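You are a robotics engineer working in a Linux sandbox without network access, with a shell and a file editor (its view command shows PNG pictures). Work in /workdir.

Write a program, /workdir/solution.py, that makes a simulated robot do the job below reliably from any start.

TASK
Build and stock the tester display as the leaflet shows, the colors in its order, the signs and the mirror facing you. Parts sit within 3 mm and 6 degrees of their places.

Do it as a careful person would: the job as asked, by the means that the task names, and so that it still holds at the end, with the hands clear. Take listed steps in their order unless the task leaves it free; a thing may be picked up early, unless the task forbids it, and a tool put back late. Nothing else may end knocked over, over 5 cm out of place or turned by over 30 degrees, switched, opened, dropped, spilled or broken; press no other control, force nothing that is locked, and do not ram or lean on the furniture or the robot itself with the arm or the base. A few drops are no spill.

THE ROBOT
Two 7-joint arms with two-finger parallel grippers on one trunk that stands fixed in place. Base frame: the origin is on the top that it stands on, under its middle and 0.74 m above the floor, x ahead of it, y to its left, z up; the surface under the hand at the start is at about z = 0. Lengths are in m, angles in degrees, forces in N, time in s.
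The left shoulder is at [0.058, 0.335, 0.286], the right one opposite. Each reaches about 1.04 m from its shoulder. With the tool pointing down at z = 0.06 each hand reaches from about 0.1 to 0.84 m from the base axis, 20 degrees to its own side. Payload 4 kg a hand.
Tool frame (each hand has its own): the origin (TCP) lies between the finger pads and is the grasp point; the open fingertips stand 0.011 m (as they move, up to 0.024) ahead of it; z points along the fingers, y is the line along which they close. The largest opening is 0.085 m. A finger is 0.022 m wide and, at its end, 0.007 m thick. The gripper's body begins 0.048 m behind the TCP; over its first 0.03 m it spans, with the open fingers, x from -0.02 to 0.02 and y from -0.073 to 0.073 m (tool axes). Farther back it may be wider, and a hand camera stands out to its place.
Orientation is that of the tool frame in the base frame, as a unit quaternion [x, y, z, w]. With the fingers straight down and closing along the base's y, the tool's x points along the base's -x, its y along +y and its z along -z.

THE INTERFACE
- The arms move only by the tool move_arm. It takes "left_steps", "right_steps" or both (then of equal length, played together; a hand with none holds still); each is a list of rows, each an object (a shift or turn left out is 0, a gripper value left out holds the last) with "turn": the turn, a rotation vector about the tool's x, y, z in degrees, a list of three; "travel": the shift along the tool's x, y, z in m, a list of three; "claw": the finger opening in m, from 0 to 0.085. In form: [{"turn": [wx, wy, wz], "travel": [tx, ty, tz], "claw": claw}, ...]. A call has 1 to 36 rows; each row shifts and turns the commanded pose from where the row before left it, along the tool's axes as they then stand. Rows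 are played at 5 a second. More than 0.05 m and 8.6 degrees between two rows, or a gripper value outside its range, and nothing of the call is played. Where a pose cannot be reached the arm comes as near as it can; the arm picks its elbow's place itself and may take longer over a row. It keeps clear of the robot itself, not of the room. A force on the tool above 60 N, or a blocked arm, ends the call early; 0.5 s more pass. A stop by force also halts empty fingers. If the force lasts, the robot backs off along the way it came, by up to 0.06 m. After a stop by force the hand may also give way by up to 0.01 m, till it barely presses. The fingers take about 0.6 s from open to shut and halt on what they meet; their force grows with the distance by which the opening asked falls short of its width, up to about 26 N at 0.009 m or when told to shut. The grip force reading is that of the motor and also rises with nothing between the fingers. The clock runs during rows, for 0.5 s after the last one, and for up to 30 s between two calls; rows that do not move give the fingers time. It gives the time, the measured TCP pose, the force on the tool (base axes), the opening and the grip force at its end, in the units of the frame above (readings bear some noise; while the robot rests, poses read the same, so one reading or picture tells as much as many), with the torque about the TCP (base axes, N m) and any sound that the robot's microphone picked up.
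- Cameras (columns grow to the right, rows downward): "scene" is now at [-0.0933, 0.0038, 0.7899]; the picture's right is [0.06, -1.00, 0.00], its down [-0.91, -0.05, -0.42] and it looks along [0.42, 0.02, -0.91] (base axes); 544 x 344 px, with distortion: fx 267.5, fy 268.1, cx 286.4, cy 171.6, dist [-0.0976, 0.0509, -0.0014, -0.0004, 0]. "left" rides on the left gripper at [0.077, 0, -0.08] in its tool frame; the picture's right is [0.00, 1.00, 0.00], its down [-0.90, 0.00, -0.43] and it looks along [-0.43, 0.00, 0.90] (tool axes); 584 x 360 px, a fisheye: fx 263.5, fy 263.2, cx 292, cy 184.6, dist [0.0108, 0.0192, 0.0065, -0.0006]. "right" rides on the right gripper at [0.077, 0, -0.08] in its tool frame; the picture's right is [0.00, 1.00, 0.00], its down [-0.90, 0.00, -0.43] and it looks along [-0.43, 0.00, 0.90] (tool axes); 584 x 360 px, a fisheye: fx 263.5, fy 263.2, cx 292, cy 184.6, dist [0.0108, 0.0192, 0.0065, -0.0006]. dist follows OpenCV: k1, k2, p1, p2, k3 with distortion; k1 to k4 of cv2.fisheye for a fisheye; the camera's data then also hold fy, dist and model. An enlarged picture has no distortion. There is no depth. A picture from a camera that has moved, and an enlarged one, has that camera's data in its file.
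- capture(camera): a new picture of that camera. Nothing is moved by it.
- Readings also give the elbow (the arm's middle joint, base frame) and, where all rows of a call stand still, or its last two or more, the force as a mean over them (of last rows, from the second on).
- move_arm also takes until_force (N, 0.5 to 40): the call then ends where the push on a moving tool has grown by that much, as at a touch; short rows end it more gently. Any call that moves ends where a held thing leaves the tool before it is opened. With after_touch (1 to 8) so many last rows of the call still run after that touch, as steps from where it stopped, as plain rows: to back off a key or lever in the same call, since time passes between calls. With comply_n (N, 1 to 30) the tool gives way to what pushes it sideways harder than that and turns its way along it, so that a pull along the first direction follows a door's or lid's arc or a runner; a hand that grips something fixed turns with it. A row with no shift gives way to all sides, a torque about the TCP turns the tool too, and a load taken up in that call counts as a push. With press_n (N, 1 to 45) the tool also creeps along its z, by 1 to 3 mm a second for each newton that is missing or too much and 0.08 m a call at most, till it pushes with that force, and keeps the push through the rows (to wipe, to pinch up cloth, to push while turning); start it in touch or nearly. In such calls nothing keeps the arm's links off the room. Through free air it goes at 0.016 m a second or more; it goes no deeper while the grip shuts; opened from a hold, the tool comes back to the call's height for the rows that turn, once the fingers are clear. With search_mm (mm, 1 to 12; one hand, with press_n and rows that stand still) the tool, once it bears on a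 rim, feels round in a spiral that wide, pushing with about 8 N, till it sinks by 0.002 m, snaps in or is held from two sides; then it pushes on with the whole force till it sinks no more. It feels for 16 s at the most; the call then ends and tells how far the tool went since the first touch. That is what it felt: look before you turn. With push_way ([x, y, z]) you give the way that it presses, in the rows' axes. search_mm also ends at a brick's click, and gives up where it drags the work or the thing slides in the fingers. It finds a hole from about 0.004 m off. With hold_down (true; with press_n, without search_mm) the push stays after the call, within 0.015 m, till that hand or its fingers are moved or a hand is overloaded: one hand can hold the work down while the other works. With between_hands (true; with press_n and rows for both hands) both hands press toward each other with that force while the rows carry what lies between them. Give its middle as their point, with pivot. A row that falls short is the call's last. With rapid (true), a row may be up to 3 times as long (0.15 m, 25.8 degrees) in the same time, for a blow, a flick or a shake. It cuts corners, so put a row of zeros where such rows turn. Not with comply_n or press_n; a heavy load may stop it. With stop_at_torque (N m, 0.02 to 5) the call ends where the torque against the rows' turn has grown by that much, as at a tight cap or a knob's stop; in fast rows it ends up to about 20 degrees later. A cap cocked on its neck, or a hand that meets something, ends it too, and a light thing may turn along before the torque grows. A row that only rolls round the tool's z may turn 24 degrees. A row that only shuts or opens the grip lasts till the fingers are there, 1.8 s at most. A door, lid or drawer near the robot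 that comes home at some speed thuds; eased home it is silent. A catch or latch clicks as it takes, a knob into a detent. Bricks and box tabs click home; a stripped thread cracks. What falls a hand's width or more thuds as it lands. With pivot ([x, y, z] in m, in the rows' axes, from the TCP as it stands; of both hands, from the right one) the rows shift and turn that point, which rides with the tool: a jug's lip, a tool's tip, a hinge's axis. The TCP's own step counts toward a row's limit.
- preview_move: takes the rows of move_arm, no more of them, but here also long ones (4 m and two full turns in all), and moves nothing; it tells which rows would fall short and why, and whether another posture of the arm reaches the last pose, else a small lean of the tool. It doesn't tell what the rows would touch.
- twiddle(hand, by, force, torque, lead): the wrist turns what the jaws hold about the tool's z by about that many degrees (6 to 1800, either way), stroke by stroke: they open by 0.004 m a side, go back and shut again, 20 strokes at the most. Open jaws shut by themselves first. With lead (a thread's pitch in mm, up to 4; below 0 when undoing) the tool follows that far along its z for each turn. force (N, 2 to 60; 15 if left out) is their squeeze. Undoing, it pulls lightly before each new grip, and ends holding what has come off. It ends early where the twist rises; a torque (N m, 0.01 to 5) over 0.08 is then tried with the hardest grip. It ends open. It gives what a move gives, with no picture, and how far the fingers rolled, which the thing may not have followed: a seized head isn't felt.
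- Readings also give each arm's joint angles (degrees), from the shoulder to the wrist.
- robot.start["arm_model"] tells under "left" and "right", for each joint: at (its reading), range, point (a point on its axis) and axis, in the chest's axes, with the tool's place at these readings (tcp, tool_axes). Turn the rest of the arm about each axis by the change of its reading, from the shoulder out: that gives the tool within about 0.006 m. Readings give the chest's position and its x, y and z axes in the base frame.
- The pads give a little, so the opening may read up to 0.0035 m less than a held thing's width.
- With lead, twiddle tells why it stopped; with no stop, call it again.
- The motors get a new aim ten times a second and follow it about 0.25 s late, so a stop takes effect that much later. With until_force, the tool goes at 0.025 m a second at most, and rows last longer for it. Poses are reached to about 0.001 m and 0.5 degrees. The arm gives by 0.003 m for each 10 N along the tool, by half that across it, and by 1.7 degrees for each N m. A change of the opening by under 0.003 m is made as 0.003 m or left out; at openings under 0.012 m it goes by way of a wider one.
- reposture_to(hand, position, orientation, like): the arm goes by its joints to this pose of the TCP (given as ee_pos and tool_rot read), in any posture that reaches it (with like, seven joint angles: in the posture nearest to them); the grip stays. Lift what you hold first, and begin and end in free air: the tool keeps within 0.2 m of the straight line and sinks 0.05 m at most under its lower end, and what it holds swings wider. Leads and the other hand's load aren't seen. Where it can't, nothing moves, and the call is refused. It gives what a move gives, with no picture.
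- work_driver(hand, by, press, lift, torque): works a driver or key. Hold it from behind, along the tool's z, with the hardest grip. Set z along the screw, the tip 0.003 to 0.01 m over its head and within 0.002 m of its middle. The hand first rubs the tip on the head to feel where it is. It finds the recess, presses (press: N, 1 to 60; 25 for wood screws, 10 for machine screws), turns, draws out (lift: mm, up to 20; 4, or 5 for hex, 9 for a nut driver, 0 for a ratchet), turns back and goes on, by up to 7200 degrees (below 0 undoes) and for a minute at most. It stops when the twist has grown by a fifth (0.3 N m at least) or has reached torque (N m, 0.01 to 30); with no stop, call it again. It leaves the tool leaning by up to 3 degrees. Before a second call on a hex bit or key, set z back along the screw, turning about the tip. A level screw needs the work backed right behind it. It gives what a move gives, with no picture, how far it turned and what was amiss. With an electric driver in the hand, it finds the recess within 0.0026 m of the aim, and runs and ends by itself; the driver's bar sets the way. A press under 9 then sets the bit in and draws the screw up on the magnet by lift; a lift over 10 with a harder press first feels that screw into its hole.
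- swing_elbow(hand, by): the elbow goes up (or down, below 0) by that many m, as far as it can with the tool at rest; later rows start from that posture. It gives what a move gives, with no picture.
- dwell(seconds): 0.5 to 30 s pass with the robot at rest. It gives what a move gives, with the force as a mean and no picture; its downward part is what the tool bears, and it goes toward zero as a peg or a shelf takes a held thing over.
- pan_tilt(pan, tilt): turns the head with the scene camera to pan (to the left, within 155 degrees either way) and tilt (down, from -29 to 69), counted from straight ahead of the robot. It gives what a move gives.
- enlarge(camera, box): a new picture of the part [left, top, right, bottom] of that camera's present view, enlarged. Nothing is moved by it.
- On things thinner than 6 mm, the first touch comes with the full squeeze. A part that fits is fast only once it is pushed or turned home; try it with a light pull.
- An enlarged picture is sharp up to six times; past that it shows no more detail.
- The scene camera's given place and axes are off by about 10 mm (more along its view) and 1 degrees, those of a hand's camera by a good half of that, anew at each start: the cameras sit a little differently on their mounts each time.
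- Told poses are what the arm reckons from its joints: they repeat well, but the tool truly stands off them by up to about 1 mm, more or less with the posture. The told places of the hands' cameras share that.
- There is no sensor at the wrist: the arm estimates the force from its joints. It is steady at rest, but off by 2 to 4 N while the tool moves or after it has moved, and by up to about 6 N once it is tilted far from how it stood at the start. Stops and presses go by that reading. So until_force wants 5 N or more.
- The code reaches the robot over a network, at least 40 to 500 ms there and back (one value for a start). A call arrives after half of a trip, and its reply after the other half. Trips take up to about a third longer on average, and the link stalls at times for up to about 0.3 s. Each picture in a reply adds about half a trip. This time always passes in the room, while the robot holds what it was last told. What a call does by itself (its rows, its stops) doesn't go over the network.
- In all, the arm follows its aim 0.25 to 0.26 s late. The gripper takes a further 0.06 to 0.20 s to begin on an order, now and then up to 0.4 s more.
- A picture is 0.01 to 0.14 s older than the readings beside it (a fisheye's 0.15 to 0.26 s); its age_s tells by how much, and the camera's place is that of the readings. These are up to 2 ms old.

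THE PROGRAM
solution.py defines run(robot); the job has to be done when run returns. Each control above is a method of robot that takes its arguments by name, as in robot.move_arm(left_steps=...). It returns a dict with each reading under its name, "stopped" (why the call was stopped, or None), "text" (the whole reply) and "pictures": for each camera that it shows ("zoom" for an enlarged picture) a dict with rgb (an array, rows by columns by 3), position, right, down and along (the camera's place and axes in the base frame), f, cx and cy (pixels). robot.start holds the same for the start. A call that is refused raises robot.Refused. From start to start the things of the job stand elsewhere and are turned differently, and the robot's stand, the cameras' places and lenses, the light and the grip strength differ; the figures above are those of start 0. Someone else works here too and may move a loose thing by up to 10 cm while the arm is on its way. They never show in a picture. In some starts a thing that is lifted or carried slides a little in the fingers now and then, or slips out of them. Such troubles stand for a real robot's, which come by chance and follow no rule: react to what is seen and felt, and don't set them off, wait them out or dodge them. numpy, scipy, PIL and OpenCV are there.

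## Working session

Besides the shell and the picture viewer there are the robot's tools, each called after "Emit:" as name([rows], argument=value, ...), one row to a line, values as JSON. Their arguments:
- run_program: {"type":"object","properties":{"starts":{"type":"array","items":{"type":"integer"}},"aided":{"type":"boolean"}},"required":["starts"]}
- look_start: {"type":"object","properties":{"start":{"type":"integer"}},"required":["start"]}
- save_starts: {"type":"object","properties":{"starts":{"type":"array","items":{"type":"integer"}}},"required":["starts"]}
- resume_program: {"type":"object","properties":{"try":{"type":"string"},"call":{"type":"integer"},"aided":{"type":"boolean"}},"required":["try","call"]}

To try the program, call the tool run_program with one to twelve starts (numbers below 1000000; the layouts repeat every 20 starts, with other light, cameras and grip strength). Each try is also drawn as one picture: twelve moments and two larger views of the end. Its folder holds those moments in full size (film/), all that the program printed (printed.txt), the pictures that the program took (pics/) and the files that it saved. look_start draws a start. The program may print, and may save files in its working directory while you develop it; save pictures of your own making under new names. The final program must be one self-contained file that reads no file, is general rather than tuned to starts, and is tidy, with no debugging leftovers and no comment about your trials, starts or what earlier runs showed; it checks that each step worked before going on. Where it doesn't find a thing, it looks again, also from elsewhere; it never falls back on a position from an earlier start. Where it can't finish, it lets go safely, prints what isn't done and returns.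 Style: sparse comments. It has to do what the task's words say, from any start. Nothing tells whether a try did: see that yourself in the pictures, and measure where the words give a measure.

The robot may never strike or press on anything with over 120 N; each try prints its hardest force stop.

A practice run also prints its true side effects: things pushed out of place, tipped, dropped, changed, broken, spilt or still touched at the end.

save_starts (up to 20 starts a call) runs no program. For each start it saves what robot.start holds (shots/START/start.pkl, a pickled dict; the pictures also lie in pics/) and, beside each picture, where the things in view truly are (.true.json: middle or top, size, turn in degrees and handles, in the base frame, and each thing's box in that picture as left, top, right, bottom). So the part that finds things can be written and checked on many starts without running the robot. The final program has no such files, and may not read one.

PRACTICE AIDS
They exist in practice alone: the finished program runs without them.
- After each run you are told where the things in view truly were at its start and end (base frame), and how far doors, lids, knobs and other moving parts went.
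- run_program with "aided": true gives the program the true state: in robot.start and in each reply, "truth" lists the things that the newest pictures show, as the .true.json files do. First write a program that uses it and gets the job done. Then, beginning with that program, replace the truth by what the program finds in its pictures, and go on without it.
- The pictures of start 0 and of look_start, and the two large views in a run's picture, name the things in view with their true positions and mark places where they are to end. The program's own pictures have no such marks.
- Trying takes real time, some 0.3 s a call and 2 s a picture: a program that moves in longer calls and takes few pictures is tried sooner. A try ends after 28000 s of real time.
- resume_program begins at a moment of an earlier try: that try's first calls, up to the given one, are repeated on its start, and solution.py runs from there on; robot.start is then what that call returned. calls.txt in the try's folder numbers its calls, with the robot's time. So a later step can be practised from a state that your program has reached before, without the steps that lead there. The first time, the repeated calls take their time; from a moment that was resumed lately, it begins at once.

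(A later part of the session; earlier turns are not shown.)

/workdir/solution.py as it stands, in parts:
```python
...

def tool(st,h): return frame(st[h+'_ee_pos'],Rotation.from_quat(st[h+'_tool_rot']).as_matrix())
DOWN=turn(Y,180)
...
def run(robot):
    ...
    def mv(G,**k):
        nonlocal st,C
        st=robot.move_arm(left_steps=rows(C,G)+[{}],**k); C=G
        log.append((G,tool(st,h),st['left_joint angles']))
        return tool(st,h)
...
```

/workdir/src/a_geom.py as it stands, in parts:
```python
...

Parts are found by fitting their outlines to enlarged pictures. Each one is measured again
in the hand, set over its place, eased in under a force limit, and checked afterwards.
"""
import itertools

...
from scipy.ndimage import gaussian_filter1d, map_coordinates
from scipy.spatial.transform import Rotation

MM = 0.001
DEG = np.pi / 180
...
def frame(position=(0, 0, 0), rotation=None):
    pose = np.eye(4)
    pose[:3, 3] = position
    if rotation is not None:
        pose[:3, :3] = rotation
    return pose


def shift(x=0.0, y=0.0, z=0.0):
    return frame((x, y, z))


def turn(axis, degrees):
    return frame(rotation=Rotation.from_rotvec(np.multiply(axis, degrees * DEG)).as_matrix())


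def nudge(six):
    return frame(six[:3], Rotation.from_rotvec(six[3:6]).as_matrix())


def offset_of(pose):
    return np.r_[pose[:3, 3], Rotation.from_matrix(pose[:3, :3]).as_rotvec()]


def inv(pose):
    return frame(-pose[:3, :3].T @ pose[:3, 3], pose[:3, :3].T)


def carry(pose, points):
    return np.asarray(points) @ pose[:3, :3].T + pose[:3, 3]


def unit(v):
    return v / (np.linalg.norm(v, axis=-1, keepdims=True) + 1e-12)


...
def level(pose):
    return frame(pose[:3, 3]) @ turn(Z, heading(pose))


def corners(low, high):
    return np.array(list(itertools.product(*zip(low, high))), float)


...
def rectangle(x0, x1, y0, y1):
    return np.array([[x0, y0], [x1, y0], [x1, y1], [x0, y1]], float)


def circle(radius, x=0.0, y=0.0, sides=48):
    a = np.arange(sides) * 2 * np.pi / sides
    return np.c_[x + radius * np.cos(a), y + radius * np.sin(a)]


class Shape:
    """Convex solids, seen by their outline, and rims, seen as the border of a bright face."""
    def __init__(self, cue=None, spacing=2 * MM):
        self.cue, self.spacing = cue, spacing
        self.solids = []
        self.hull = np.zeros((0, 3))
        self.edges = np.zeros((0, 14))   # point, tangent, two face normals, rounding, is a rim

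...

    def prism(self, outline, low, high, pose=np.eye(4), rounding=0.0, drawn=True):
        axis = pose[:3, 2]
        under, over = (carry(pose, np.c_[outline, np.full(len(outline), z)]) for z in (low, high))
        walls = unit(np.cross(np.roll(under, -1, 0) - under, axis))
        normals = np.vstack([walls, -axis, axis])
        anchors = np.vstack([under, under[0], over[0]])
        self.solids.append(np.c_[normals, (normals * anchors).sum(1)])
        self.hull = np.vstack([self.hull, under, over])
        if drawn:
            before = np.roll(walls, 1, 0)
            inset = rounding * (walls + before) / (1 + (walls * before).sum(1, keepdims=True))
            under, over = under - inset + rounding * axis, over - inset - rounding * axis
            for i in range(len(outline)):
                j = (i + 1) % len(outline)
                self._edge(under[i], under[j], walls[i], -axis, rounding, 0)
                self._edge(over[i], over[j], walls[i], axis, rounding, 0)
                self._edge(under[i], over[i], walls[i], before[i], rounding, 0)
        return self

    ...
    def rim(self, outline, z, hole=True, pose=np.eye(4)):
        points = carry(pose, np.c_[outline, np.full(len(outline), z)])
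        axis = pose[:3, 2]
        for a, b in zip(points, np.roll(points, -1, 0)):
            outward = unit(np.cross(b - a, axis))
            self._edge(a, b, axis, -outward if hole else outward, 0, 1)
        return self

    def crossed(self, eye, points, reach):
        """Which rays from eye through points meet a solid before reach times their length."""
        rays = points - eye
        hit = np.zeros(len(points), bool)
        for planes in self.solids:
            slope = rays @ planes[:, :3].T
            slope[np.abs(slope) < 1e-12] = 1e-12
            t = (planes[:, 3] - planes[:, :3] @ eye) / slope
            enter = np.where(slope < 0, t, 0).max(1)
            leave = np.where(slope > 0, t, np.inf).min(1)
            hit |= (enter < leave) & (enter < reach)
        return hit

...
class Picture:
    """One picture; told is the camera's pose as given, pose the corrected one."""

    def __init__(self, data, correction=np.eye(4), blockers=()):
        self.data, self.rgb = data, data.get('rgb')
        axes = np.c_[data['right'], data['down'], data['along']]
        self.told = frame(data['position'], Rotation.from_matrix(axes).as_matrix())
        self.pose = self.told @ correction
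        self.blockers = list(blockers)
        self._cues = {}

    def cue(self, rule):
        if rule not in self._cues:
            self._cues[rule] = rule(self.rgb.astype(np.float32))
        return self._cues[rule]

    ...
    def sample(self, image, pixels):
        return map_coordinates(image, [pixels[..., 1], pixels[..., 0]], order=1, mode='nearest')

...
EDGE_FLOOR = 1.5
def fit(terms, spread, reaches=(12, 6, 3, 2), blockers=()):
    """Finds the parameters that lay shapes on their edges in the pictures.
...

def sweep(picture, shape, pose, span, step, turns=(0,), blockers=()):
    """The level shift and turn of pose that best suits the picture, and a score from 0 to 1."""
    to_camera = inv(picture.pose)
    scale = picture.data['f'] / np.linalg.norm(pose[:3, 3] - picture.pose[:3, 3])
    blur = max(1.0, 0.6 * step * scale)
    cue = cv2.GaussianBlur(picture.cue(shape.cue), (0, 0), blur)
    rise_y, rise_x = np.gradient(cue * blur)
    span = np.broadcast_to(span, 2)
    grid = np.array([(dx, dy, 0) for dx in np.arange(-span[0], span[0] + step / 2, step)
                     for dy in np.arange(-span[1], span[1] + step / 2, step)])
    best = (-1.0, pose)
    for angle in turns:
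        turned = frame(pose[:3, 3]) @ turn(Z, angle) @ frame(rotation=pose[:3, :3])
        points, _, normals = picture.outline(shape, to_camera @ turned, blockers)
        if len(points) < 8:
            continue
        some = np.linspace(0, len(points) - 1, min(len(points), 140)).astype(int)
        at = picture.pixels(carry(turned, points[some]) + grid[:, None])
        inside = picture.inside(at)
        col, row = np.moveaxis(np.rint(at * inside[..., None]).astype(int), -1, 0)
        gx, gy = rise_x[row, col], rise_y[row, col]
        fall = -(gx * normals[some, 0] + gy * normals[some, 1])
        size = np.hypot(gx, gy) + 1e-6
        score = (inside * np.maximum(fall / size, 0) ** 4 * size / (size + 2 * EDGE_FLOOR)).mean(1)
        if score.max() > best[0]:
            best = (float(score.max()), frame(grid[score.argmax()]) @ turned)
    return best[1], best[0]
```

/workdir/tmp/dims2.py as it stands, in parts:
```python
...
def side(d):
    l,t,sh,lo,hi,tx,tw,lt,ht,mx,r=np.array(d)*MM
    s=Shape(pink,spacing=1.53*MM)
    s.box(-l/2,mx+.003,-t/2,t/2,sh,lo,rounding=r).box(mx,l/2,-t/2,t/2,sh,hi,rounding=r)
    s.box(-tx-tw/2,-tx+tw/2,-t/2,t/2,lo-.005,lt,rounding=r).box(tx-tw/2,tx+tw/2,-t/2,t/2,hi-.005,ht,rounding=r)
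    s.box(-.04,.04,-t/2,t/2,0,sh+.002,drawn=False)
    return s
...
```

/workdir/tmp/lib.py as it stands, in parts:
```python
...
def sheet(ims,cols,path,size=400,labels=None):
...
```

```bash
cd /workdir
python - <<'E'
s=open('src/a_geom.py').read()
s=s[:s.index('def sweep(')]+'''def patch(span, step):
    """Level offsets that cover a square."""
    line = np.arange(-span, span + step / 2, step)
    return np.array([(dx, dy, 0) for dx in line for dy in line])


def sweep(picture, shape, pose, offsets, step, turns=(0,), blockers=(), allowed=None):
    """The level offset and turn of pose that best suit the picture, and a score from 0 to 1."""
    to_camera = inv(picture.pose)
    scale = picture.data['f'] / max(carry(to_camera, pose[:3, 3])[2], 0.05)
    blur = max(1.0, 0.6 * step * scale)
    rise_y, rise_x = np.gradient(cv2.GaussianBlur(picture.cue(shape.cue), (0, 0), blur) * blur)

    def scores(points, normals, offsets):
        at = picture.pixels(points + offsets[:, None])
        inside = picture.inside(at)
        col, row = np.moveaxis(np.rint(at * inside[..., None]).astype(int), -1, 0)
        gx, gy = rise_x[row, col], rise_y[row, col]
        size = np.hypot(gx, gy) + 1e-6
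        agreement = np.maximum(-(gx * normals[:, 0] + gy * normals[:, 1]) / size, 0)
        return (inside * agreement ** 4 * size / (size + EDGE_FLOOR)).mean(1)

    best = (0.0, pose)
    for angle in turns:
        turned = frame(pose[:3, 3]) @ turn(Z, angle) @ frame(rotation=pose[:3, :3])
        tried = offsets if allowed is None else offsets[allowed(turned, offsets)]
        if not len(tried):
            continue
        points, _, normals = picture.outline(shape, to_camera @ turned, blockers)
        if len(points) < 12:
            continue
        for count, kept in ((32, 150), (160, 1)):
            some = np.linspace(0, len(points) - 1, min(len(points), count)).astype(int)
            score = scores(carry(turned, points[some]), normals[some], tried)
            tried = tried[np.argsort(-score)[:kept]]
        if score.max() > best[0]:
            best = (float(score.max()), frame(tried[0]) @ turned)
    return best[1], best[0]


'''
s=s.replace('''    def __init__(self, data, correction=np.eye(4), blockers=()):
        self.data, self.rgb = data, data.get('rgb')
''','''    def __init__(self, data, correction=np.eye(4), balance=1.0, blockers=()):
        self.data = data
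        self.rgb = (data['rgb'] * balance).astype(np.float32)
''').replace("rule(self.rgb.astype(np.float32))","rule(self.rgb).astype(np.float32)")
s=s.replace('''    def prism(self, outline, low, high, pose=np.eye(4), rounding=0.0, drawn=True):
        axis = pose[:3, 2]
''','''    def prism(self, outline, low, high, pose=np.eye(4), rounding=0.0, drawn=True):
        """Adds a solid; outline, low and high are in mm."""
        outline, low, high, rounding = outline * MM, low * MM, high * MM, rounding * MM
        axis = pose[:3, 2]
''').replace('''        points = carry(pose, np.c_[outline, np.full(len(outline), z)])
        axis = pose[:3, 2]
''','''        points = carry(pose, np.c_[outline, np.full(len(outline), z)] * MM)
        axis = pose[:3, 2]
''').replace("self.hull = np.zeros((0, 3))","self.boxes = []").replace("self.hull = np.vstack([self.hull, under, over])","both = np.vstack([under, over])\n        self.boxes.append((both.min(0), both.max(0)))")
s=s.replace('''    def crossed(self''','''    @property
    def hull(self):
        return np.vstack([corners(*box) for box in self.boxes])

    @functools.cached_property
    def skin(self):
        """Points all over the boxes around the solids."""
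        clouds = []
        for low, high in self.boxes:
            lines = [np.linspace(a, b, int((b - a) / (9 * MM)) + 2) for a, b in zip(low, high)]
            grid = np.array(list(itertools.product(*lines)))
            clouds.append(grid[((grid == low) | (grid == high)).any(1)])
        return np.vstack(clouds)

    def gap_to(self, points):
        return min(np.maximum(low - points, points - high).max(1).min(initial=1.0)
                   for low, high in self.boxes)

    def crossed(self''').replace("import itertools","import functools\nimport itertools")
open('src/a_geom.py','w').write(s)
E
cat > src/b_parts.py <<'E'
# ---------------------------------------------------------------- colours

def bright(rgb):
    return rgb.mean(2)


def dark(rgb):
    return -16 * np.sqrt(rgb.mean(2) + 4)


def warm(rgb):
    return rgb[..., 0] - rgb[..., 2]


def magenta(rgb):
    return rgb[..., 0] / 2 + rgb[..., 2] / 2 - rgb[..., 1]


def palest(rgb):
    return rgb.min(2)


def tint(hue):
    """A cue that is high on this hue and low on grey and on wood."""
    def way(h):
        return unit(np.cos((h - np.array([0, 120, 240])) * DEG))
    weights = unit(way(hue) - 0.6 * max(0, way(hue) @ way(WOOD_HUE)) * way(WOOD_HUE))
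    return lambda rgb: rgb @ weights


def hsv(rgb):
    return cv2.cvtColor(np.float32(rgb) / 255, cv2.COLOR_RGB2HSV)


def hue_gap(a, b):
    return np.abs((np.subtract(a, b) + 180) % 360 - 180)


def coloured(hue, leeway, least, most=1.0):
    def mask(rgb):
        h, s, v = np.moveaxis(hsv(cv2.blur(rgb, (3, 3))), -1, 0)
        return (hue_gap(h, hue) < leeway) & (s > least) & (s <= most) & (v > 0.1)
    return mask


def whitish(rgb):
    _, s, v = np.moveaxis(hsv(cv2.blur(rgb, (3, 3))), -1, 0)
    return (s < 0.15) & (v > 0.6 * np.percentile(v, 90))


def blackish(rgb):
    v = cv2.blur(rgb, (3, 3)).max(2)
    return v < 0.45 * np.percentile(v, 95)


def white_balance(rgb):
    pixels = rgb.reshape(-1, 3).astype(float) + 1
    pixels = pixels[(np.ptp(pixels, axis=1) < 0.3 * pixels.max(1)) & (pixels.max(1) < 250)]
    grey = np.median(pixels[pixels.sum(1) >= np.percentile(pixels.sum(1), 60)], 0)
    return grey.mean() / grey


# ---------------------------------------------------------------- the kit
# Each part's frame has its origin under its middle and, in the display, the plinth's axes:
# x to the back, y to the left, z up. Shapes are in mm.

WOOD_HUE, PANEL_HUE = 35, 328
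TRAY_FLOOR = 4 * MM
TESTER_WELLS = (74, 38, -38, -74)
POT_WELLS = (60, 0, -60)
STEP_X, SIDE_Y = 29, 105

PLINTH = Shape(warm, 4 * MM).box(-80, 80, -130, 130, 0, 22).box(60, 78, -91, 91, 10, 48)
SLOTS = (Shape(bright).box(60, 78, -91, 91, 10, 47.5, drawn=False)
         .rim(rectangle(-40.5, 40.5, SIDE_Y - 3.5, SIDE_Y + 3.5), 22)
         .rim(rectangle(-40.5, 40.5, -SIDE_Y - 3.5, -SIDE_Y + 3.5), 22)
         .rim(rectangle(-70.4, -65.6, -35.5, 35.5), 22)
         .rim(rectangle(66.5, 71.5, -80.3, 80.3), 48))


def grip_at(x, y, z, yaw=0, tip=0, roll=0):
    """A hand's pose on a part. At yaw 0 it closes along y, with the camera toward -x;
    tip leans it away from the camera's side."""
    return shift(x * MM, y * MM, z * MM) @ turn(Z, yaw) @ turn(X, roll) @ turn(Y, tip + 180)


class Part:
    """A part, its seat in the plinth's frame, and where it was last seen."""

    hand = 'right'
    spins = (0,)          # turns about its z that leave it the same
    play = 0.5 * MM       # clearance on each side in its seat
    slack = (4, 0.3, 4, 0.3, 4, 0.3)   # how it may lie in the fingers, mm and degrees
    extra = ()            # further shapes that mark it
    mask = None

    def __init__(self, name, x, y, z):
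        self.name = name
        self.seat = shift(x * MM, y * MM, z * MM)
        self.pose = None
        self.fitted = None

    @property
    def shapes(self):
        return (self.shape, *self.extra)


class Side(Part):
    hand = 'left'
    width, room, depth = 6 * MM, 24 * MM, 14 * MM
    feet = corners((-40, 0, 0), (40, 0, 0))[::4] * MM
    mask = staticmethod(coloured(PANEL_HUE, 16, 0.3, 0.75))
    marks = np.array([(15, 0, 40), (45, 0, 40), (28, 0, 65), (-29, 0, 30), (-48, 0, 25)]) * MM
    shape = (Shape(magenta, 1.5 * MM)
             .box(-56, 4, -3, 3, 14, 32, rounding=0.4).box(1, 56, -3, 3, 14, 72, rounding=0.4)
             .box(-40, -18, -3, 3, 27, 44, rounding=1).box(18, 40, -3, 3, 67, 84, rounding=1)
             .box(-40, 40, -3, 3, 0, 17, rounding=0.5))

    def grips(self):
        return [grip_at(20, 0, 66, 0, tip) for tip in (0, 10, 20, 30)]


class Tier(Part):
    hand = 'left'
    spins = (0, 180)
    play = 0.8 * MM
    width, room, depth = 52 * MM, 14 * MM, 12 * MM
    slack = (4, 0.5, 3, 0.7, 4, 0.3)
    feet = corners((0, -SIDE_Y, 0), (0, SIDE_Y, 0))[:4:2] * MM
    mask = staticmethod(whitish)
    marks = np.array([(x, y, 16) for x in (-21, 21) for y in (-92, -30, 30, 92)]) * MM

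    def __init__(self, name, x, z, wells):
        super().__init__(name, x, 0, z)
        self.shape = Shape(bright, 1.5 * MM).box(-26, 26, -118, 118, 0, 15.9, drawn=False)
        self.shape.rim(rectangle(-25.9, 25.9, -117.9, 117.9), 16, hole=False)
        for outline in [rectangle(-11.8, 11.8, y - 3.8, y + 3.8) for y in (-SIDE_Y, SIDE_Y)] + wells:
            self.shape.rim(outline, 16)

    def grips(self):
        return [grip_at(0, 0, 24, 90, tip) for tip in (0, 10, 20)]


class Mirror(Part):
    width, room, depth = 48 * MM, 20 * MM, 12 * MM
    slack = (3, 0.4, 3, 4, 4, 3)
    feet = corners((0, -5, 0), (0, 5, 0))[:4:2] * MM
    shape = (Shape(dark, 1 * MM).prism(circle(24), -4, 4, shift(z=54 * MM) @ turn(Y, 90), 0.3)
             .box(-5, 5, -5, 5, 0, 32, rounding=0.3))

    def grips(self):
        return [shift(z=54 * MM) @ grip_at(0, 0, 0, roll=roll) @ shift(z=-6 * MM)
                for roll in (0, -15, 15, -25, 25)]


class Round(Part):
    spins = tuple(range(0, 360, 15))
    feet = np.zeros((1, 3))

    def paint(self, hue):
        self.hue = hue
        self.mask = coloured(hue, 12, 0.45)
        self.shape = Shape(tint(hue), 1 * MM).prism(circle(self.width / 2 / MM, sides=64), 0,
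                                                    self.height, rounding=self.rounding)


class Tester(Round):
    width, room, depth = 20 * MM, 20 * MM, 12 * MM
    height, rounding = 78, 1.2
    slack = (4, 0.3, 4, 0.4, 4, 0.01)
    marks = np.array([(0, 0, 58), (0, 0, 68), (0, 0, 76)]) * MM

    def grips(self):
        return [shift(z=66 * MM) @ grip_at(0, 0, 0, -90, tip) @ shift(z=-10 * MM) for tip in (0, 10, 18, 25)]


class Pot(Round):
    play = 0.6 * MM
    width, room, depth = 40 * MM, 22 * MM, 10 * MM
    height, rounding = 32, 1.6
    slack = (4, 0.3, 4, 0.7, 4, 0.01)
    marks = np.c_[circle(15.5, sides=6), np.full(6, 32)] * MM
    extra = (Shape(palest, 1 * MM).rim(circle(11), 32, hole=False),)

    def grips(self):
        return [shift(z=24 * MM) @ grip_at(0, 0, 0, 0, tip) @ shift(z=-14 * MM) for tip in (0, 5)]


class SmallSign(Part):
    width, room, depth = 70 * MM, 14 * MM, 14 * MM
    slack = (3, 0.4, 3, 1, 4, 3)
    feet = corners((0, -35, 0), (0, 35, 0))[:4:2] * MM
    shape = Shape(dark, 1 * MM).box(-2, 2, -35, 35, 0, 42, rounding=0.5)

    def grips(self):
        return [shift(z=32 * MM) @ grip_at(0, 0, 0, 0, tip) @ shift(x=3 * MM, z=-6 * MM)
                for tip in (-8, 0)]


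class Header(Part):
    width, room, depth = 4 * MM, 20 * MM, 40 * MM
    feet = corners((0, -80, 0), (0, 80, 0))[:4:2] * MM
    mask = staticmethod(coloured(PANEL_HUE, 22, 0.15))
    marks = np.array([(0, y, z) for y in (-60, 0, 60) for z in (65, 95)]) * MM
    shape = Shape(magenta, 2 * MM).box(-2, 2, -80, 80, 0, 210, rounding=0.4)

    def grips(self):
        return [grip_at(0, 20, 196, -90)]


def kit():
    """The parts in the leaflet's order."""
    tester_wells = [circle(10.55, 0, y) for y in TESTER_WELLS] + [rectangle(-5.5, 5.5, -5.5, 5.5)]
    return [Side('left side', 0, SIDE_Y, 8), Side('right side', 0, -SIDE_Y, 8),
            Tier('pot tier', -STEP_X, 40, [circle(20.6, 0, y) for y in POT_WELLS]),
            Tier('tester tier', STEP_X, 80, tester_wells),
            Mirror('mirror', STEP_X, 0, 84),
            *[Tester(f'tester {i + 1}', STEP_X, y, 84) for i, y in enumerate(TESTER_WELLS)][::-1],
            *[Pot(f'pot {i + 1}', -STEP_X, y, 46) for i, y in enumerate(POT_WELLS)],
            SmallSign('small sign', -68, 0, 8), Header('header sign', 69, 0, 8)]


E
cat > src/c_arm.py <<'E'
# ---------------------------------------------------------------- the robot

class Trouble(Exception):
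    """A step didn't work."""


class Dropped(Trouble):
    """What was held has left the fingers."""


def fingertip(opening):
    """How far the fingertips stand ahead of the TCP."""
    swing = np.arcsin(opening / 0.1143 - 0.103)
    return 0.024 + 0.05715 * (np.cos(swing) - np.cos(0.103))


@functools.lru_cache(maxsize=None)
def gripper(opening_mm):
    half, tip = opening_mm / 2, fingertip(opening_mm * MM) / MM
    hand = Shape()
    for inner, outer, depth, z0, z1 in ((half, half + 8, 11.5, tip - 38, tip),
                                        (half + 6, half + 14, 11.5, tip - 38, tip - 10),
                                        (max(half - 6, 0), half + 32, 19, -48, tip - 38)):
        hand.box(-depth, depth, inner, outer, z0, z1, drawn=False)
        hand.box(-depth, depth, -outer, -inner, z0, z1, drawn=False)
    span = 64 + opening_mm * 9 / 85
    return hand.box(-20, 20, -span, span, -90, -48, drawn=False)


WRIST = (Shape().box(-38, 38, -42, 42, -150, -78, drawn=False)
         .box(-46, 46, -46, 46, -350, -140, drawn=False)
         .box(0, 100, -22, 22, -125, -66, drawn=False)
         .box(0, 85, -50, 50, -200, -140, drawn=False))
WRIST_BACK = 0.31
ARM_SPAN = (0.256, 0.72)
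SHOULDER = np.array([0.058, 0.335, 0.286])
AIM_STEP = np.r_[[1 * MM] * 3, [0.5 * DEG] * 3]   # the arm's aim moves by whole such steps


def between(start, end, share):
    twist = Rotation.from_matrix(start[:3, :3].T @ end[:3, :3]).as_rotvec()
    return frame(start[:3, 3] + share * (end[:3, 3] - start[:3, 3]),
                 start[:3, :3] @ Rotation.from_rotvec(share * twist).as_matrix())


def trace(poses, pace, twist=8.0):
    """Poses along straight lines through the given ones, pace and twist apart at most."""
    path = [poses[0]]
    for start, end in zip(poses, poses[1:]):
        step = offset_of(inv(start) @ end)
        count = int(np.ceil(max(np.linalg.norm(step[:3]) / pace,
                                np.linalg.norm(step[3:]) / DEG / twist, 1e-6)))
        path += [between(start, end, (i + 1) / count) for i in range(count)]
    return path


def as_rows(path):
    steps = [offset_of(inv(a) @ b) for a, b in zip(path, path[1:])]
    return [{'travel': s[:3].tolist(), 'turn': (s[3:] / DEG).tolist()} for s in steps]


class Link:
    """The robot and its latest readings."""

    def __init__(self, robot):
        self.robot, self.now = robot, dict(robot.start)

    def call(self, control, **arguments):
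        try:
            reply = getattr(self.robot, control)(**arguments)
        except self.robot.Refused as refusal:
            raise Trouble(f'{control} was refused: {refusal}') from None
        self.now.update(reply)
        return reply


class Camera:
    def __init__(self, link, name):
        self.link, self.name = link, name
        self.lens = link.robot.start['pictures'][name]
        self.balance = white_balance(self.lens['rgb'])
        self.correction = np.eye(4)

    def told_pose(self):
        return Picture(self.lens).told

    def in_the_way(self, told):
        return []

    def picture(self, data):
        picture = Picture(data, self.correction, self.balance)
        picture.blockers = self.in_the_way(picture.told)
        return picture

    def capture(self):
        return self.picture(self.link.call('capture', camera=self.name)['pictures'][self.name])

    def look(self, points, margin=4 * MM):
        """An enlarged picture of these points."""
        wide = Picture(self.lens)
        wide.pose = self.told_pose() @ self.correction
        around = (np.asarray(points)[:, None] + margin * np.vstack([np.eye(3), -np.eye(3)]))
        at = wide.pixels(around.reshape(-1, 3))
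        size = np.array(wide.rgb.shape[1::-1]) - 1
        low, high = np.clip(at.min(0), 0, size), np.clip(at.max(0), 0, size)
        half = np.maximum((high - low) / 2, size / 12)
        middle = np.clip((low + high) / 2, half, size - half)
        box = np.rint(np.r_[middle - half, middle + half]).astype(int).tolist()
        return self.picture(self.link.call('enlarge', camera=self.name, box=box)['pictures']['zoom'])


class Hand(Camera):
    def __init__(self, link, name):
        super().__init__(link, name)
        self.side = 1 if name == 'left' else -1
        self.mounts = [inv(self.pose) @ Picture(self.lens).told]
        self.held = None        # the part in the fingers
        self.hold = None        # its pose in the tool's frame

    def reading(self, what):
        return np.array(self.link.now[f'{self.name}_{what}'])

    @property
    def pose(self):
        return frame(self.reading('ee_pos'), Rotation.from_quat(self.reading('tool_rot')).as_matrix())

    @property
    def opening(self):
        return float(np.clip(self.reading('grip_width'), 0, 0.085))

    @property
    def mount(self):
        first = self.mounts[0]
        return first @ nudge(np.median([offset_of(inv(first) @ m) for m in self.mounts], 0))

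    def told_pose(self):
        return self.pose @ self.mount

    def picture(self, data):
        self.mounts.append(inv(self.pose) @ Picture(data).told)
        return super().picture(data)

    def tool_at(self, picture):
        return picture.told @ inv(self.mount)

    def in_the_way(self, told):
        return [(gripper(round(self.opening / MM)), told @ inv(self.mount))]

    def spans(self, pose):
        wrist = pose[:3, 3] - WRIST_BACK * pose[:3, 2]
        return ARM_SPAN[0] < np.linalg.norm(wrist - SHOULDER * (1, self.side, 1)) < ARM_SPAN[1]

    def reaches(self, *poses):
        rows = as_rows(trace([self.pose, *poses], 0.15, 30))
        if len(rows) > 36:
            return False
        reply = self.link.call('preview_move', **{f'{self.name}_steps': rows})
        return 'fall short' not in reply['text']

    def play(self, rows, **options):
        """Plays rows; gives why they were stopped, if they were."""
        for first in range(0, len(rows), 36):
            reply = self.link.call('move_arm', **{f'{self.name}_steps': rows[first:first + 36]}, **options)
            if self.held and self.opening < self.held.width - 3.5 * MM:
                raise Dropped(f'the {self.held.name} left the fingers')
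            if reply['stopped']:
                return reply['stopped']
        return None

    def move(self, *poses, pace=None, claw=None, **options):
        pace = pace or (0.025 if self.held else 0.045)
        rows = as_rows(trace([self.pose, *poses], pace, 6 if self.held else 8)) + [{}, {}]
        if claw is not None:
            rows[0]['claw'] = claw
        return self.play(rows, **options)

    def go(self, *poses, **options):
        """Moves through free air and makes sure that it arrived."""
        for _ in range(3):
            stopped = self.move(*poses, **options)
            miss = offset_of(inv(self.pose) @ poses[-1])
            off = np.linalg.norm(miss[:3]), np.linalg.norm(miss[3:])
            if stopped or off[0] > 0.01 or off[1] > 3 * DEG:
                break
            if off[0] < 1.8 * MM and off[1] < 1 * DEG:
                return
            poses = poses[-1:]
        raise Trouble(f'the {self.name} hand fell short ({stopped or "out of reach"})')

    def step(self, steps, **options):
        """Moves by whole aim steps along and about the base's axes."""
        delta, pose = np.multiply(steps, AIM_STEP), self.pose
        goal = frame(pose[:3, 3]) @ nudge(delta) @ frame(rotation=pose[:3, :3])
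        return self.play(as_rows(trace([pose, goal], 2 * MM, 2)) + [{}], **options)

    def claw(self, opening):
        self.play([{'claw': float(np.clip(opening, 0, 0.085))}, {}, {}])


E
cat > src/d_job.py <<'E'
# ---------------------------------------------------------------- the job

def viewpoint(hand, target, distance, yaw, tip):
    """A hand's pose from which target lies ahead of the fingers in its picture."""
    pose = turn(Z, yaw) @ turn(Y, tip + 180)
    sight = pose[:3, :3] @ np.array([-np.sin(14 * DEG), 0, np.cos(14 * DEG)])
    return frame(target - distance * sight - carry(pose, hand.mount[:3, 3])) @ pose


def spread(*values):
    return np.array(values) * np.r_[[MM] * 3, [DEG] * 3]


class Job:
    def __init__(self, robot):
        self.link = Link(robot)
        self.scene = Camera(self.link, 'scene')
        self.hands = {name: Hand(self.link, name) for name in ('left', 'right')}
        self.parts = kit()
        self.plinth = None

    def park(self, hand):
        pose = hand.pose
        rest = shift(0.3, 0.56 * hand.side, 0.36) @ turn(Y, 180)
        hand.go(shift(z=max(0, 0.32 - pose[2, 3])) @ pose, rest)

    def find_plinth(self):
        picture = self.scene.capture()
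        wood = picture.cue(coloured(WOOD_HUE, 12, 0.22, 0.65))
        marks = np.array([(x, y, 22) for x in (-50, 0, 40) for y in (-80, 0, 80)]) * MM

        def on_wood(pose, offsets):
            return picture.sample(wood, picture.pixels(carry(pose, marks) + offsets[:, None])).mean(1) > 0.8
        pose, score = sweep(picture, PLINTH, shift(0.35), patch(0.35, 6 * MM), 6 * MM,
                            range(-45, 46, 3), allowed=on_wood)
        print('plinth', score, offset_of(pose))
        self.plinth = pose

    def calibrate(self, hand):
        pictures, seen = [], []
        guess = self.plinth
        for yaw, tip in ((0, 15), (0, -15), (80, -15), (40, 15)):
            pose = viewpoint(hand, guess[:3, 3], 0.36, yaw * hand.side, tip)
            hand.go(pose)
            rough = not pictures
            picture = hand.look(carry(guess, PLINTH.hull), 0.04 if rough else 0.012)
            pose, score = sweep(picture, SLOTS, guess, patch(0.05 if rough else 0.025, 2 * MM), 2 * MM, np.arange(-6, 6.1, 1))
            start = inv(picture.pose) @ pose
            x, (share,) = fit([(picture, SLOTS, lambda x: start @ nudge(x))], spread(10, 10, 10, 2, 2, 2), (12, 8, 5, 3, 2))
            print(hand.name, 'view', score, share)
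            pictures.append(picture)
            seen.append(start @ nudge(x))
            guess = pose
        sigma = np.r_[spread(8, 8, 8, 1, 1, 1), spread(30, 30, 1, 0.05, 0.05, 5)]

        def posed(picture, x):
            return inv(picture.told @ nudge(x[:6])) @ guess @ nudge(x[6:])

        def misses(x):
            return np.concatenate([(carry(posed(p, x), PLINTH.hull) - carry(s, PLINTH.hull)).ravel() / MM
                                   for p, s in zip(pictures, seen)] + [x / sigma])
        first = least_squares(misses, np.zeros(12), x_scale=sigma).x
        wobble = spread(0.25, 0.25, 0.25, 0.03, 0.03, 0.03)
        terms = [(p, SLOTS, lambda x, p=p, i=i: nudge(x[12 + 6 * i:18 + 6 * i]) @ posed(p, first + x[:12]))
                 for i, p in enumerate(pictures)]
        x, shares = fit(terms, np.r_[sigma * np.r_[np.ones(8), 0.3, np.ones(3)], np.tile(wobble, len(pictures))], (6, 3, 2))
        x = first + x[:12]
        hand.correction = nudge(x[:6])
        self.plinth = level(guess @ nudge(x[6:]))
        print(hand.name, shares, x[:6] / spread(1, 1, 1, 1, 1, 1), offset_of(guess @ nudge(x[6:])) / spread(1, 1, 1, 1, 1, 1))


E
sed -i 's/^from scipy.spatial.transform/from scipy.optimize import least_squares\nfrom scipy.spatial.transform/' src/a_geom.py
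cat > src/z_dev.py <<'E'
import pickle as _pickle
np.set_printoptions(precision=2, suppress=True, linewidth=200)
class _Spy:
    def __init__(s, robot):
        s._r, s.start, s.Refused, s.log = robot, robot.start, robot.Refused, [('start', {}, robot.start)]
    def __getattr__(s, name):
        def f(**k):
            r = getattr(s._r, name)(**k)
            s.log.append((name, k, r))
            if r.get('stopped'): print('   [%d] stopped:' % (len(s.log) - 1), r['stopped'])
            return r
        return f
_run = run
def run(robot):
    spy = _Spy(robot)
    try:
        _run(spy)
    finally:
        _pickle.dump(spy.log, open('log.pkl', 'wb'))
E
cat > tmp/exp1.py <<'E'
def run(robot):
    j=Job(robot); L,R=j.hands['left'],j.hands['right']
    j.park(L); j.park(R)
    j.find_plinth()
    j.calibrate(L)
    P=j.plinth
    L.go(viewpoint(L,P[:3,3]+[0.03,.27,0],.45,0,10)); L.look(carry(P@shift(.03,.27),corners((-.2,-.2,0),(.2,.2,0))),0); L.capture()
    j.park(L)
    j.calibrate(R)
    R.go(viewpoint(R,P[:3,3]+[0.0,-.29,0],.45,0,0)); R.look(carry(P@shift(.0,-.29),corners((-.2,-.2,0),(.2,.2,0))),0); R.capture()
    R.go(viewpoint(R,np.array([.1,-.1,0]),.45,0,25)); R.capture()
    j.park(R)
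    j.scene.look(carry(P,PLINTH.hull),.03)
    j.scene.look(carry(P@shift(.25,.22),corners((-.1,-.25,0),(.1,.25,.15))),0)
    j.scene.look(carry(P@shift(-.08,-.25),corners((-.2,-.25,0),(.2,.25,0.05))),0)
    j.scene.look(carry(P@shift(0,.28),corners((-.2,-.2,0),(.2,.2,0.05))),0)
    j.scene.capture()
E
cat src/a_geom.py src/b_parts.py src/c_arm.py src/d_job.py tmp/exp1.py src/z_dev.py > solution.py; python -c "import solution"
```

```text
(no output)
```

Emit:
run_program(starts=[2,15], aided=true)

```text
start 2: the program ran to its end; ended at 54 s after 36 calls; force stops 0; side effects: none; picture: runs/008_start2/film.png
truly, at the start (base frame, m): stepped side middle [0.31, 0.208, 0.046], turned -90.0 degrees; stepped side middle [0.438, 0.208, 0.046], turned -90.0 degrees; pot tier middle [0.375, 0.368, 0.012], turned 0.0 degrees; tester tier middle [0.374, 0.285, 0.012], turned 0.0 degrees; header sign middle [0.453, -0.28, 0.109], turned -90.0 degrees; small sign middle [0.393, -0.225, 0.025], turned -90.0 degrees; round mirror middle [0.393, -0.34, 0.043], turned -90.0 degrees; tester middle [0.333, -0.306, 0.043], turned -90.0 degrees; tester middle [0.333, -0.202, 0.043], turned -90.0 degrees; tester middle [0.333, -0.358, 0.043], turned -90.0 degrees; tester middle [0.333, -0.254, 0.043], turned -90.0 degrees; scrub pot middle [0.268, -0.28, 0.02], turned -90.0 degrees; scrub pot middle [0.268, -0.352, 0.02], turned -90.0 degrees; scrub pot middle [0.086, -0.122, 0.016], turned 171.0 degrees; display plinth middle [0.338, 0.01, 0.024], turned -90.0 degrees; tester tray middle [0.358, -0.28, 0.025], turned -90.0 degrees
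truly, at the end (base frame, m): stepped side middle [0.31, 0.208, 0.046], turned -90.0 degrees; stepped side middle [0.438, 0.208, 0.046], turned -90.0 degrees; pot tier middle [0.375, 0.368, 0.012], turned 0.0 degrees; tester tier middle [0.374, 0.285, 0.012], turned 0.0 degrees; header sign middle [0.453, -0.28, 0.109], turned -90.0 degrees; small sign middle [0.393, -0.225, 0.025], turned -90.0 degrees; round mirror middle [0.393, -0.34, 0.043], turned -90.0 degrees; tester middle [0.333, -0.306, 0.043], turned -90.0 degrees; tester middle [0.333, -0.202, 0.043], turned -90.0 degrees; tester middle [0.333, -0.358, 0.043], turned -90.0 degrees; tester middle [0.333, -0.254, 0.043], turned -90.0 degrees; scrub pot middle [0.268, -0.28, 0.02], turned -90.0 degrees; scrub pot middle [0.268, -0.352, 0.02], turned -90.0 degrees; scrub pot middle [0.086, -0.122, 0.016], turned 171.0 degrees; dishtowel middle [0.374, 0.626, 0.019], its own corners [[0.347, 0.711, 0.003], [0.267, 0.553, 0.003], [0.462, 0.535, 0.003], [0.41, 0.762, 0.003]], 31% lying open
plinth 0.8104679327848487 [0.34 0.   0.   0.   0.   0.  ]
left view 0.8788900211041415 0.9975609756097561
left view 0.8798559254908145 0.9975609756097561
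left view 0.913300064548762 0.9926829268292683
left view 0.903897130699756 1.0
left [0.9975609756097561, 0.9975609756097561, 0.9902439024390244, 0.9975609756097561] [-2.81 -3.59  1.95 -0.44  0.27  0.71] [337.96   8.5   -0.71  -0.01   0.01  -0.15]
right view 0.8957518920307944 1.0
right view 0.9019506615730462 0.9951219512195122
right view 0.9014583845559262 1.0
right view 0.9059167403795924 1.0
right [1.0, 0.9902439024390244, 0.9975609756097561, 1.0] [ 3.29  0.53 -1.39  0.35 -0.28  0.23] [337.34   9.07   0.19  -0.07   0.02   0.1 ]

start 15: the program crashed; ended at 34 s after 18 calls; force stops 0; side effects: none; picture: runs/008_start15/film.png
truly, at the start (base frame, m): stepped side middle [0.192, 0.225, 0.046], turned -94.0 degrees; stepped side middle [0.32, 0.217, 0.046], turned -94.0 degrees; pot tier middle [0.267, 0.381, 0.012], turned -4.0 degrees; tester tier middle [0.261, 0.298, 0.012], turned -4.0 degrees; header sign middle [0.353, -0.28, 0.109], turned -90.0 degrees; small sign middle [0.293, -0.225, 0.025], turned -90.0 degrees; round mirror middle [0.293, -0.34, 0.043], turned -90.0 degrees; tester middle [0.233, -0.306, 0.043], turned -90.0 degrees; tester middle [0.233, -0.202, 0.043], turned -90.0 degrees; tester middle [0.233, -0.358, 0.043], turned -90.0 degrees; tester middle [0.233, -0.254, 0.043], turned -90.0 degrees; scrub pot middle [0.168, -0.28, 0.02], turned -90.0 degrees; scrub pot middle [0.168, -0.352, 0.02], turned -90.0 degrees; scrub pot middle [0.064, -0.144, 0.016], turned 11.0 degrees; display leaflet middle [0.542, 0.253, 0.133], turned -91.0 degrees; tester tray middle [0.258, -0.28, 0.025], turned -90.0 degrees
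truly, at the end (base frame, m): stepped side middle [0.192, 0.225, 0.046], turned -94.0 degrees; stepped side middle [0.32, 0.217, 0.046], turned -94.0 degrees; pot tier middle [0.267, 0.381, 0.012], turned -4.0 degrees; tester tier middle [0.261, 0.298, 0.012], turned -4.0 degrees; header sign middle [0.353, -0.28, 0.109], turned -90.0 degrees; small sign middle [0.293, -0.225, 0.025], turned -90.0 degrees; round mirror middle [0.293, -0.34, 0.043], turned -90.0 degrees; tester middle [0.233, -0.306, 0.043], turned -90.0 degrees; tester middle [0.233, -0.202, 0.043], turned -90.0 degrees; tester middle [0.233, -0.358, 0.043], turned -90.0 degrees; tester middle [0.233, -0.254, 0.043], turned -90.0 degrees; scrub pot middle [0.168, -0.28, 0.02], turned -90.0 degrees; scrub pot middle [0.168, -0.352, 0.02], turned -90.0 degrees; scrub pot middle [0.064, -0.144, 0.016], turned 11.0 degrees; display plinth middle [0.238, 0.01, 0.024], turned -90.0 degrees; dishtowel middle [0.274, 0.626, 0.019], its own corners [[0.247, 0.711, 0.003], [0.167, 0.553, 0.003], [0.362, 0.535, 0.003], [0.31, 0.762, 0.003]], 31% lying open
plinth 0.8006870147640601 [ 0.23 -0.    0.    0.    0.    0.  ]
left view 0.781988968612364 0.9975609756097561
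left view 0.7998815552276961 1.0
left view 0.7625580650600264 0.9902439024390244
left view 0.8456067202689581 1.0
left [1.0, 1.0, 0.9902439024390244, 1.0] [-0.54 -3.96 -6.55 -0.55  0.77 -0.42] [237.51  10.33   0.5    0.04   0.03   0.15]
right view 0.911704398988148 1.0
Traceback (most recent call last):
  File "solution.py", line 875, in run
    _run(spy)
    ~~~~^^^^^
  File "solution.py", line 850, in run
    j.calibrate(R)
    ~~~~~~~~~~~^^^
  File "solution.py", line 813, in calibrate
    hand.go(pose)
    ~~~~~~~^^^^^^
  File "solution.py", line 758, in go
    raise Trouble(f'the {self.name} hand fell short ({stopped or "out of reach"})')
<run_path>.Trouble: the right hand fell short (out of reach)
```

```bash
cd /workdir; cat > tmp/lg.py <<'E'
import sys,pickle,numpy as np
log=pickle.load(open(f'runs/{sys.argv[1]}/log.pkl','rb'))
a,b=(int(sys.argv[2]),int(sys.argv[3])) if len(sys.argv)>3 else (0,10**6)
for i,(n,k,r) in enumerate(log):
    if not a<=i<=b: continue
    h='left' if 'left_steps' in k or k.get('hand')=='left' else 'right'
    if h+'_ee_pos' in r: print(i,n[:4],h[0],len(k.get(h+'_steps',[])),{x:y for x,y in k.items() if 'steps' not in x} or '',r['time'],r[h+'_ee_pos'],r[h+'_tool_rot'],'F',r[h+'_contact_force'],'w',r[h+'_grip_width'],r[h+'_gripper_force'],[round(x) for x in r[h+'_joint angles']] if len(sys.argv)>4 else '',r['stopped'] or '', [l for l in r['text'].split('\n') if not l.startswith(('left_','right_','time','chest','head','left joints','right joints'))] or '')
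    else: print(i,n,{x:y for x,y in k.items() if 'steps' not in x},r['text'][:200] if n=='preview_move' else '')
E
python tmp/lg.py 008_start15 0 100 j | grep -v enlarge; python - <<'E'
import sys; sys.path.insert(0,'tmp')
from lib import *
log=pickle.load(open('runs/008_start2/log.pkl','rb'))
ps=[(i,p['rgb']) for i,(n,k,r) in enumerate(log) if i for p in r['pictures'].values()]
ps=[ps[k] for k in (5,6,11,12,13,14,15,16,17)]
sheet([p for i,p in ps],3,'tmp/a.png',560,[i for i,p in ps])
E
```

```text
0 star r 0  0.0 [0.4497, -0.4639, 0.3286] [-0.001, 1.0, 0.0, 0.0] F [0.0, 0.0, 0.0] w 0.0853 0.1 [24, 20, 62, 88, -18, 83, -142]  
1 move l 17  5.7 [0.3, 0.5599, 0.3611] [0.0, 1.0, 0.0, 0.001] F [-1.0, -1.4, -1.2] w 0.0853 0.0 [-100, 43, -111, 92, 40, 102, 173]  
2 move r 8  7.9 [0.2998, -0.5606, 0.3601] [-0.001, 1.0, 0.0, 0.001] F [0.1, -0.4, -0.1] w 0.0853 0.1 [20, 3, 68, 96, -3, 83, -131]  
3 capture {'camera': 'scene'} 
4 move l 15  12.5 [0.2873, -0.0015, 0.2613] [0.001, 0.991, 0.001, -0.131] F [-0.5, -2.3, -2.1] w 0.0853 0.0 [10, 36, -64, 88, 18, 81, 106]  
6 move l 6  14.8 [0.1591, 0.0063, 0.2574] [-0.001, 0.991, -0.001, 0.133] F [-0.9, 0.7, -2.2] w 0.0853 0.0 [35, 14, -62, 110, 30, 68, 70]  
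8 move l 12  18.1 [0.2245, -0.0717, 0.256] [-0.637, 0.76, 0.085, 0.098] F [-1.3, -1.3, -2.4] w 0.0853 0.0 [52, 34, -36, 78, 22, 89, 12]  
10 move l 9  20.8 [0.2877, 0.0507, 0.2631] [-0.339, 0.932, -0.046, -0.121] F [-0.9, -1.6, -2.5] w 0.0853 0.1 [-12, 27, -73, 103, 12, 67, 78]  
12 move l 8  23.5 [0.2977, 0.2805, 0.3573] [-0.001, 0.996, 0.002, -0.088] F [-0.5, -0.9, -2.7] w 0.0853 0.2 [-59, 33, -110, 99, 23, 100, 127]  
14 capture {'camera': 'left'} 
15 move l 10  26.4 [0.2998, 0.5589, 0.3597] [0.001, 1.0, -0.001, 0.0] F [-1.7, -1.5, -2.2] w 0.0853 0.2 [-91, 55, -124, 93, 49, 115, 157]  
16 move r 15  32.2 [0.2985, 0.011, 0.2639] [0.0, 0.992, 0.001, -0.128] F [-1.7, -1.7, 0.6] w 0.0853 0.1 [-93, -58, -79, 85, -57, 117, -175]  
18 move r 6  33.6 [0.2491, 0.0096, 0.2628] [0.002, 0.999, 0.001, -0.037] F [-1.7, -0.5, 1.3] w 0.0853 0.1 [-78, -61, -66, 96, -57, 111, -175]  ["right hand out of reach, approached as far as the arm can: row 2 (row 2: the arm would meet the robot's body; short by 0.021 m and 4.0 degrees)"]
```

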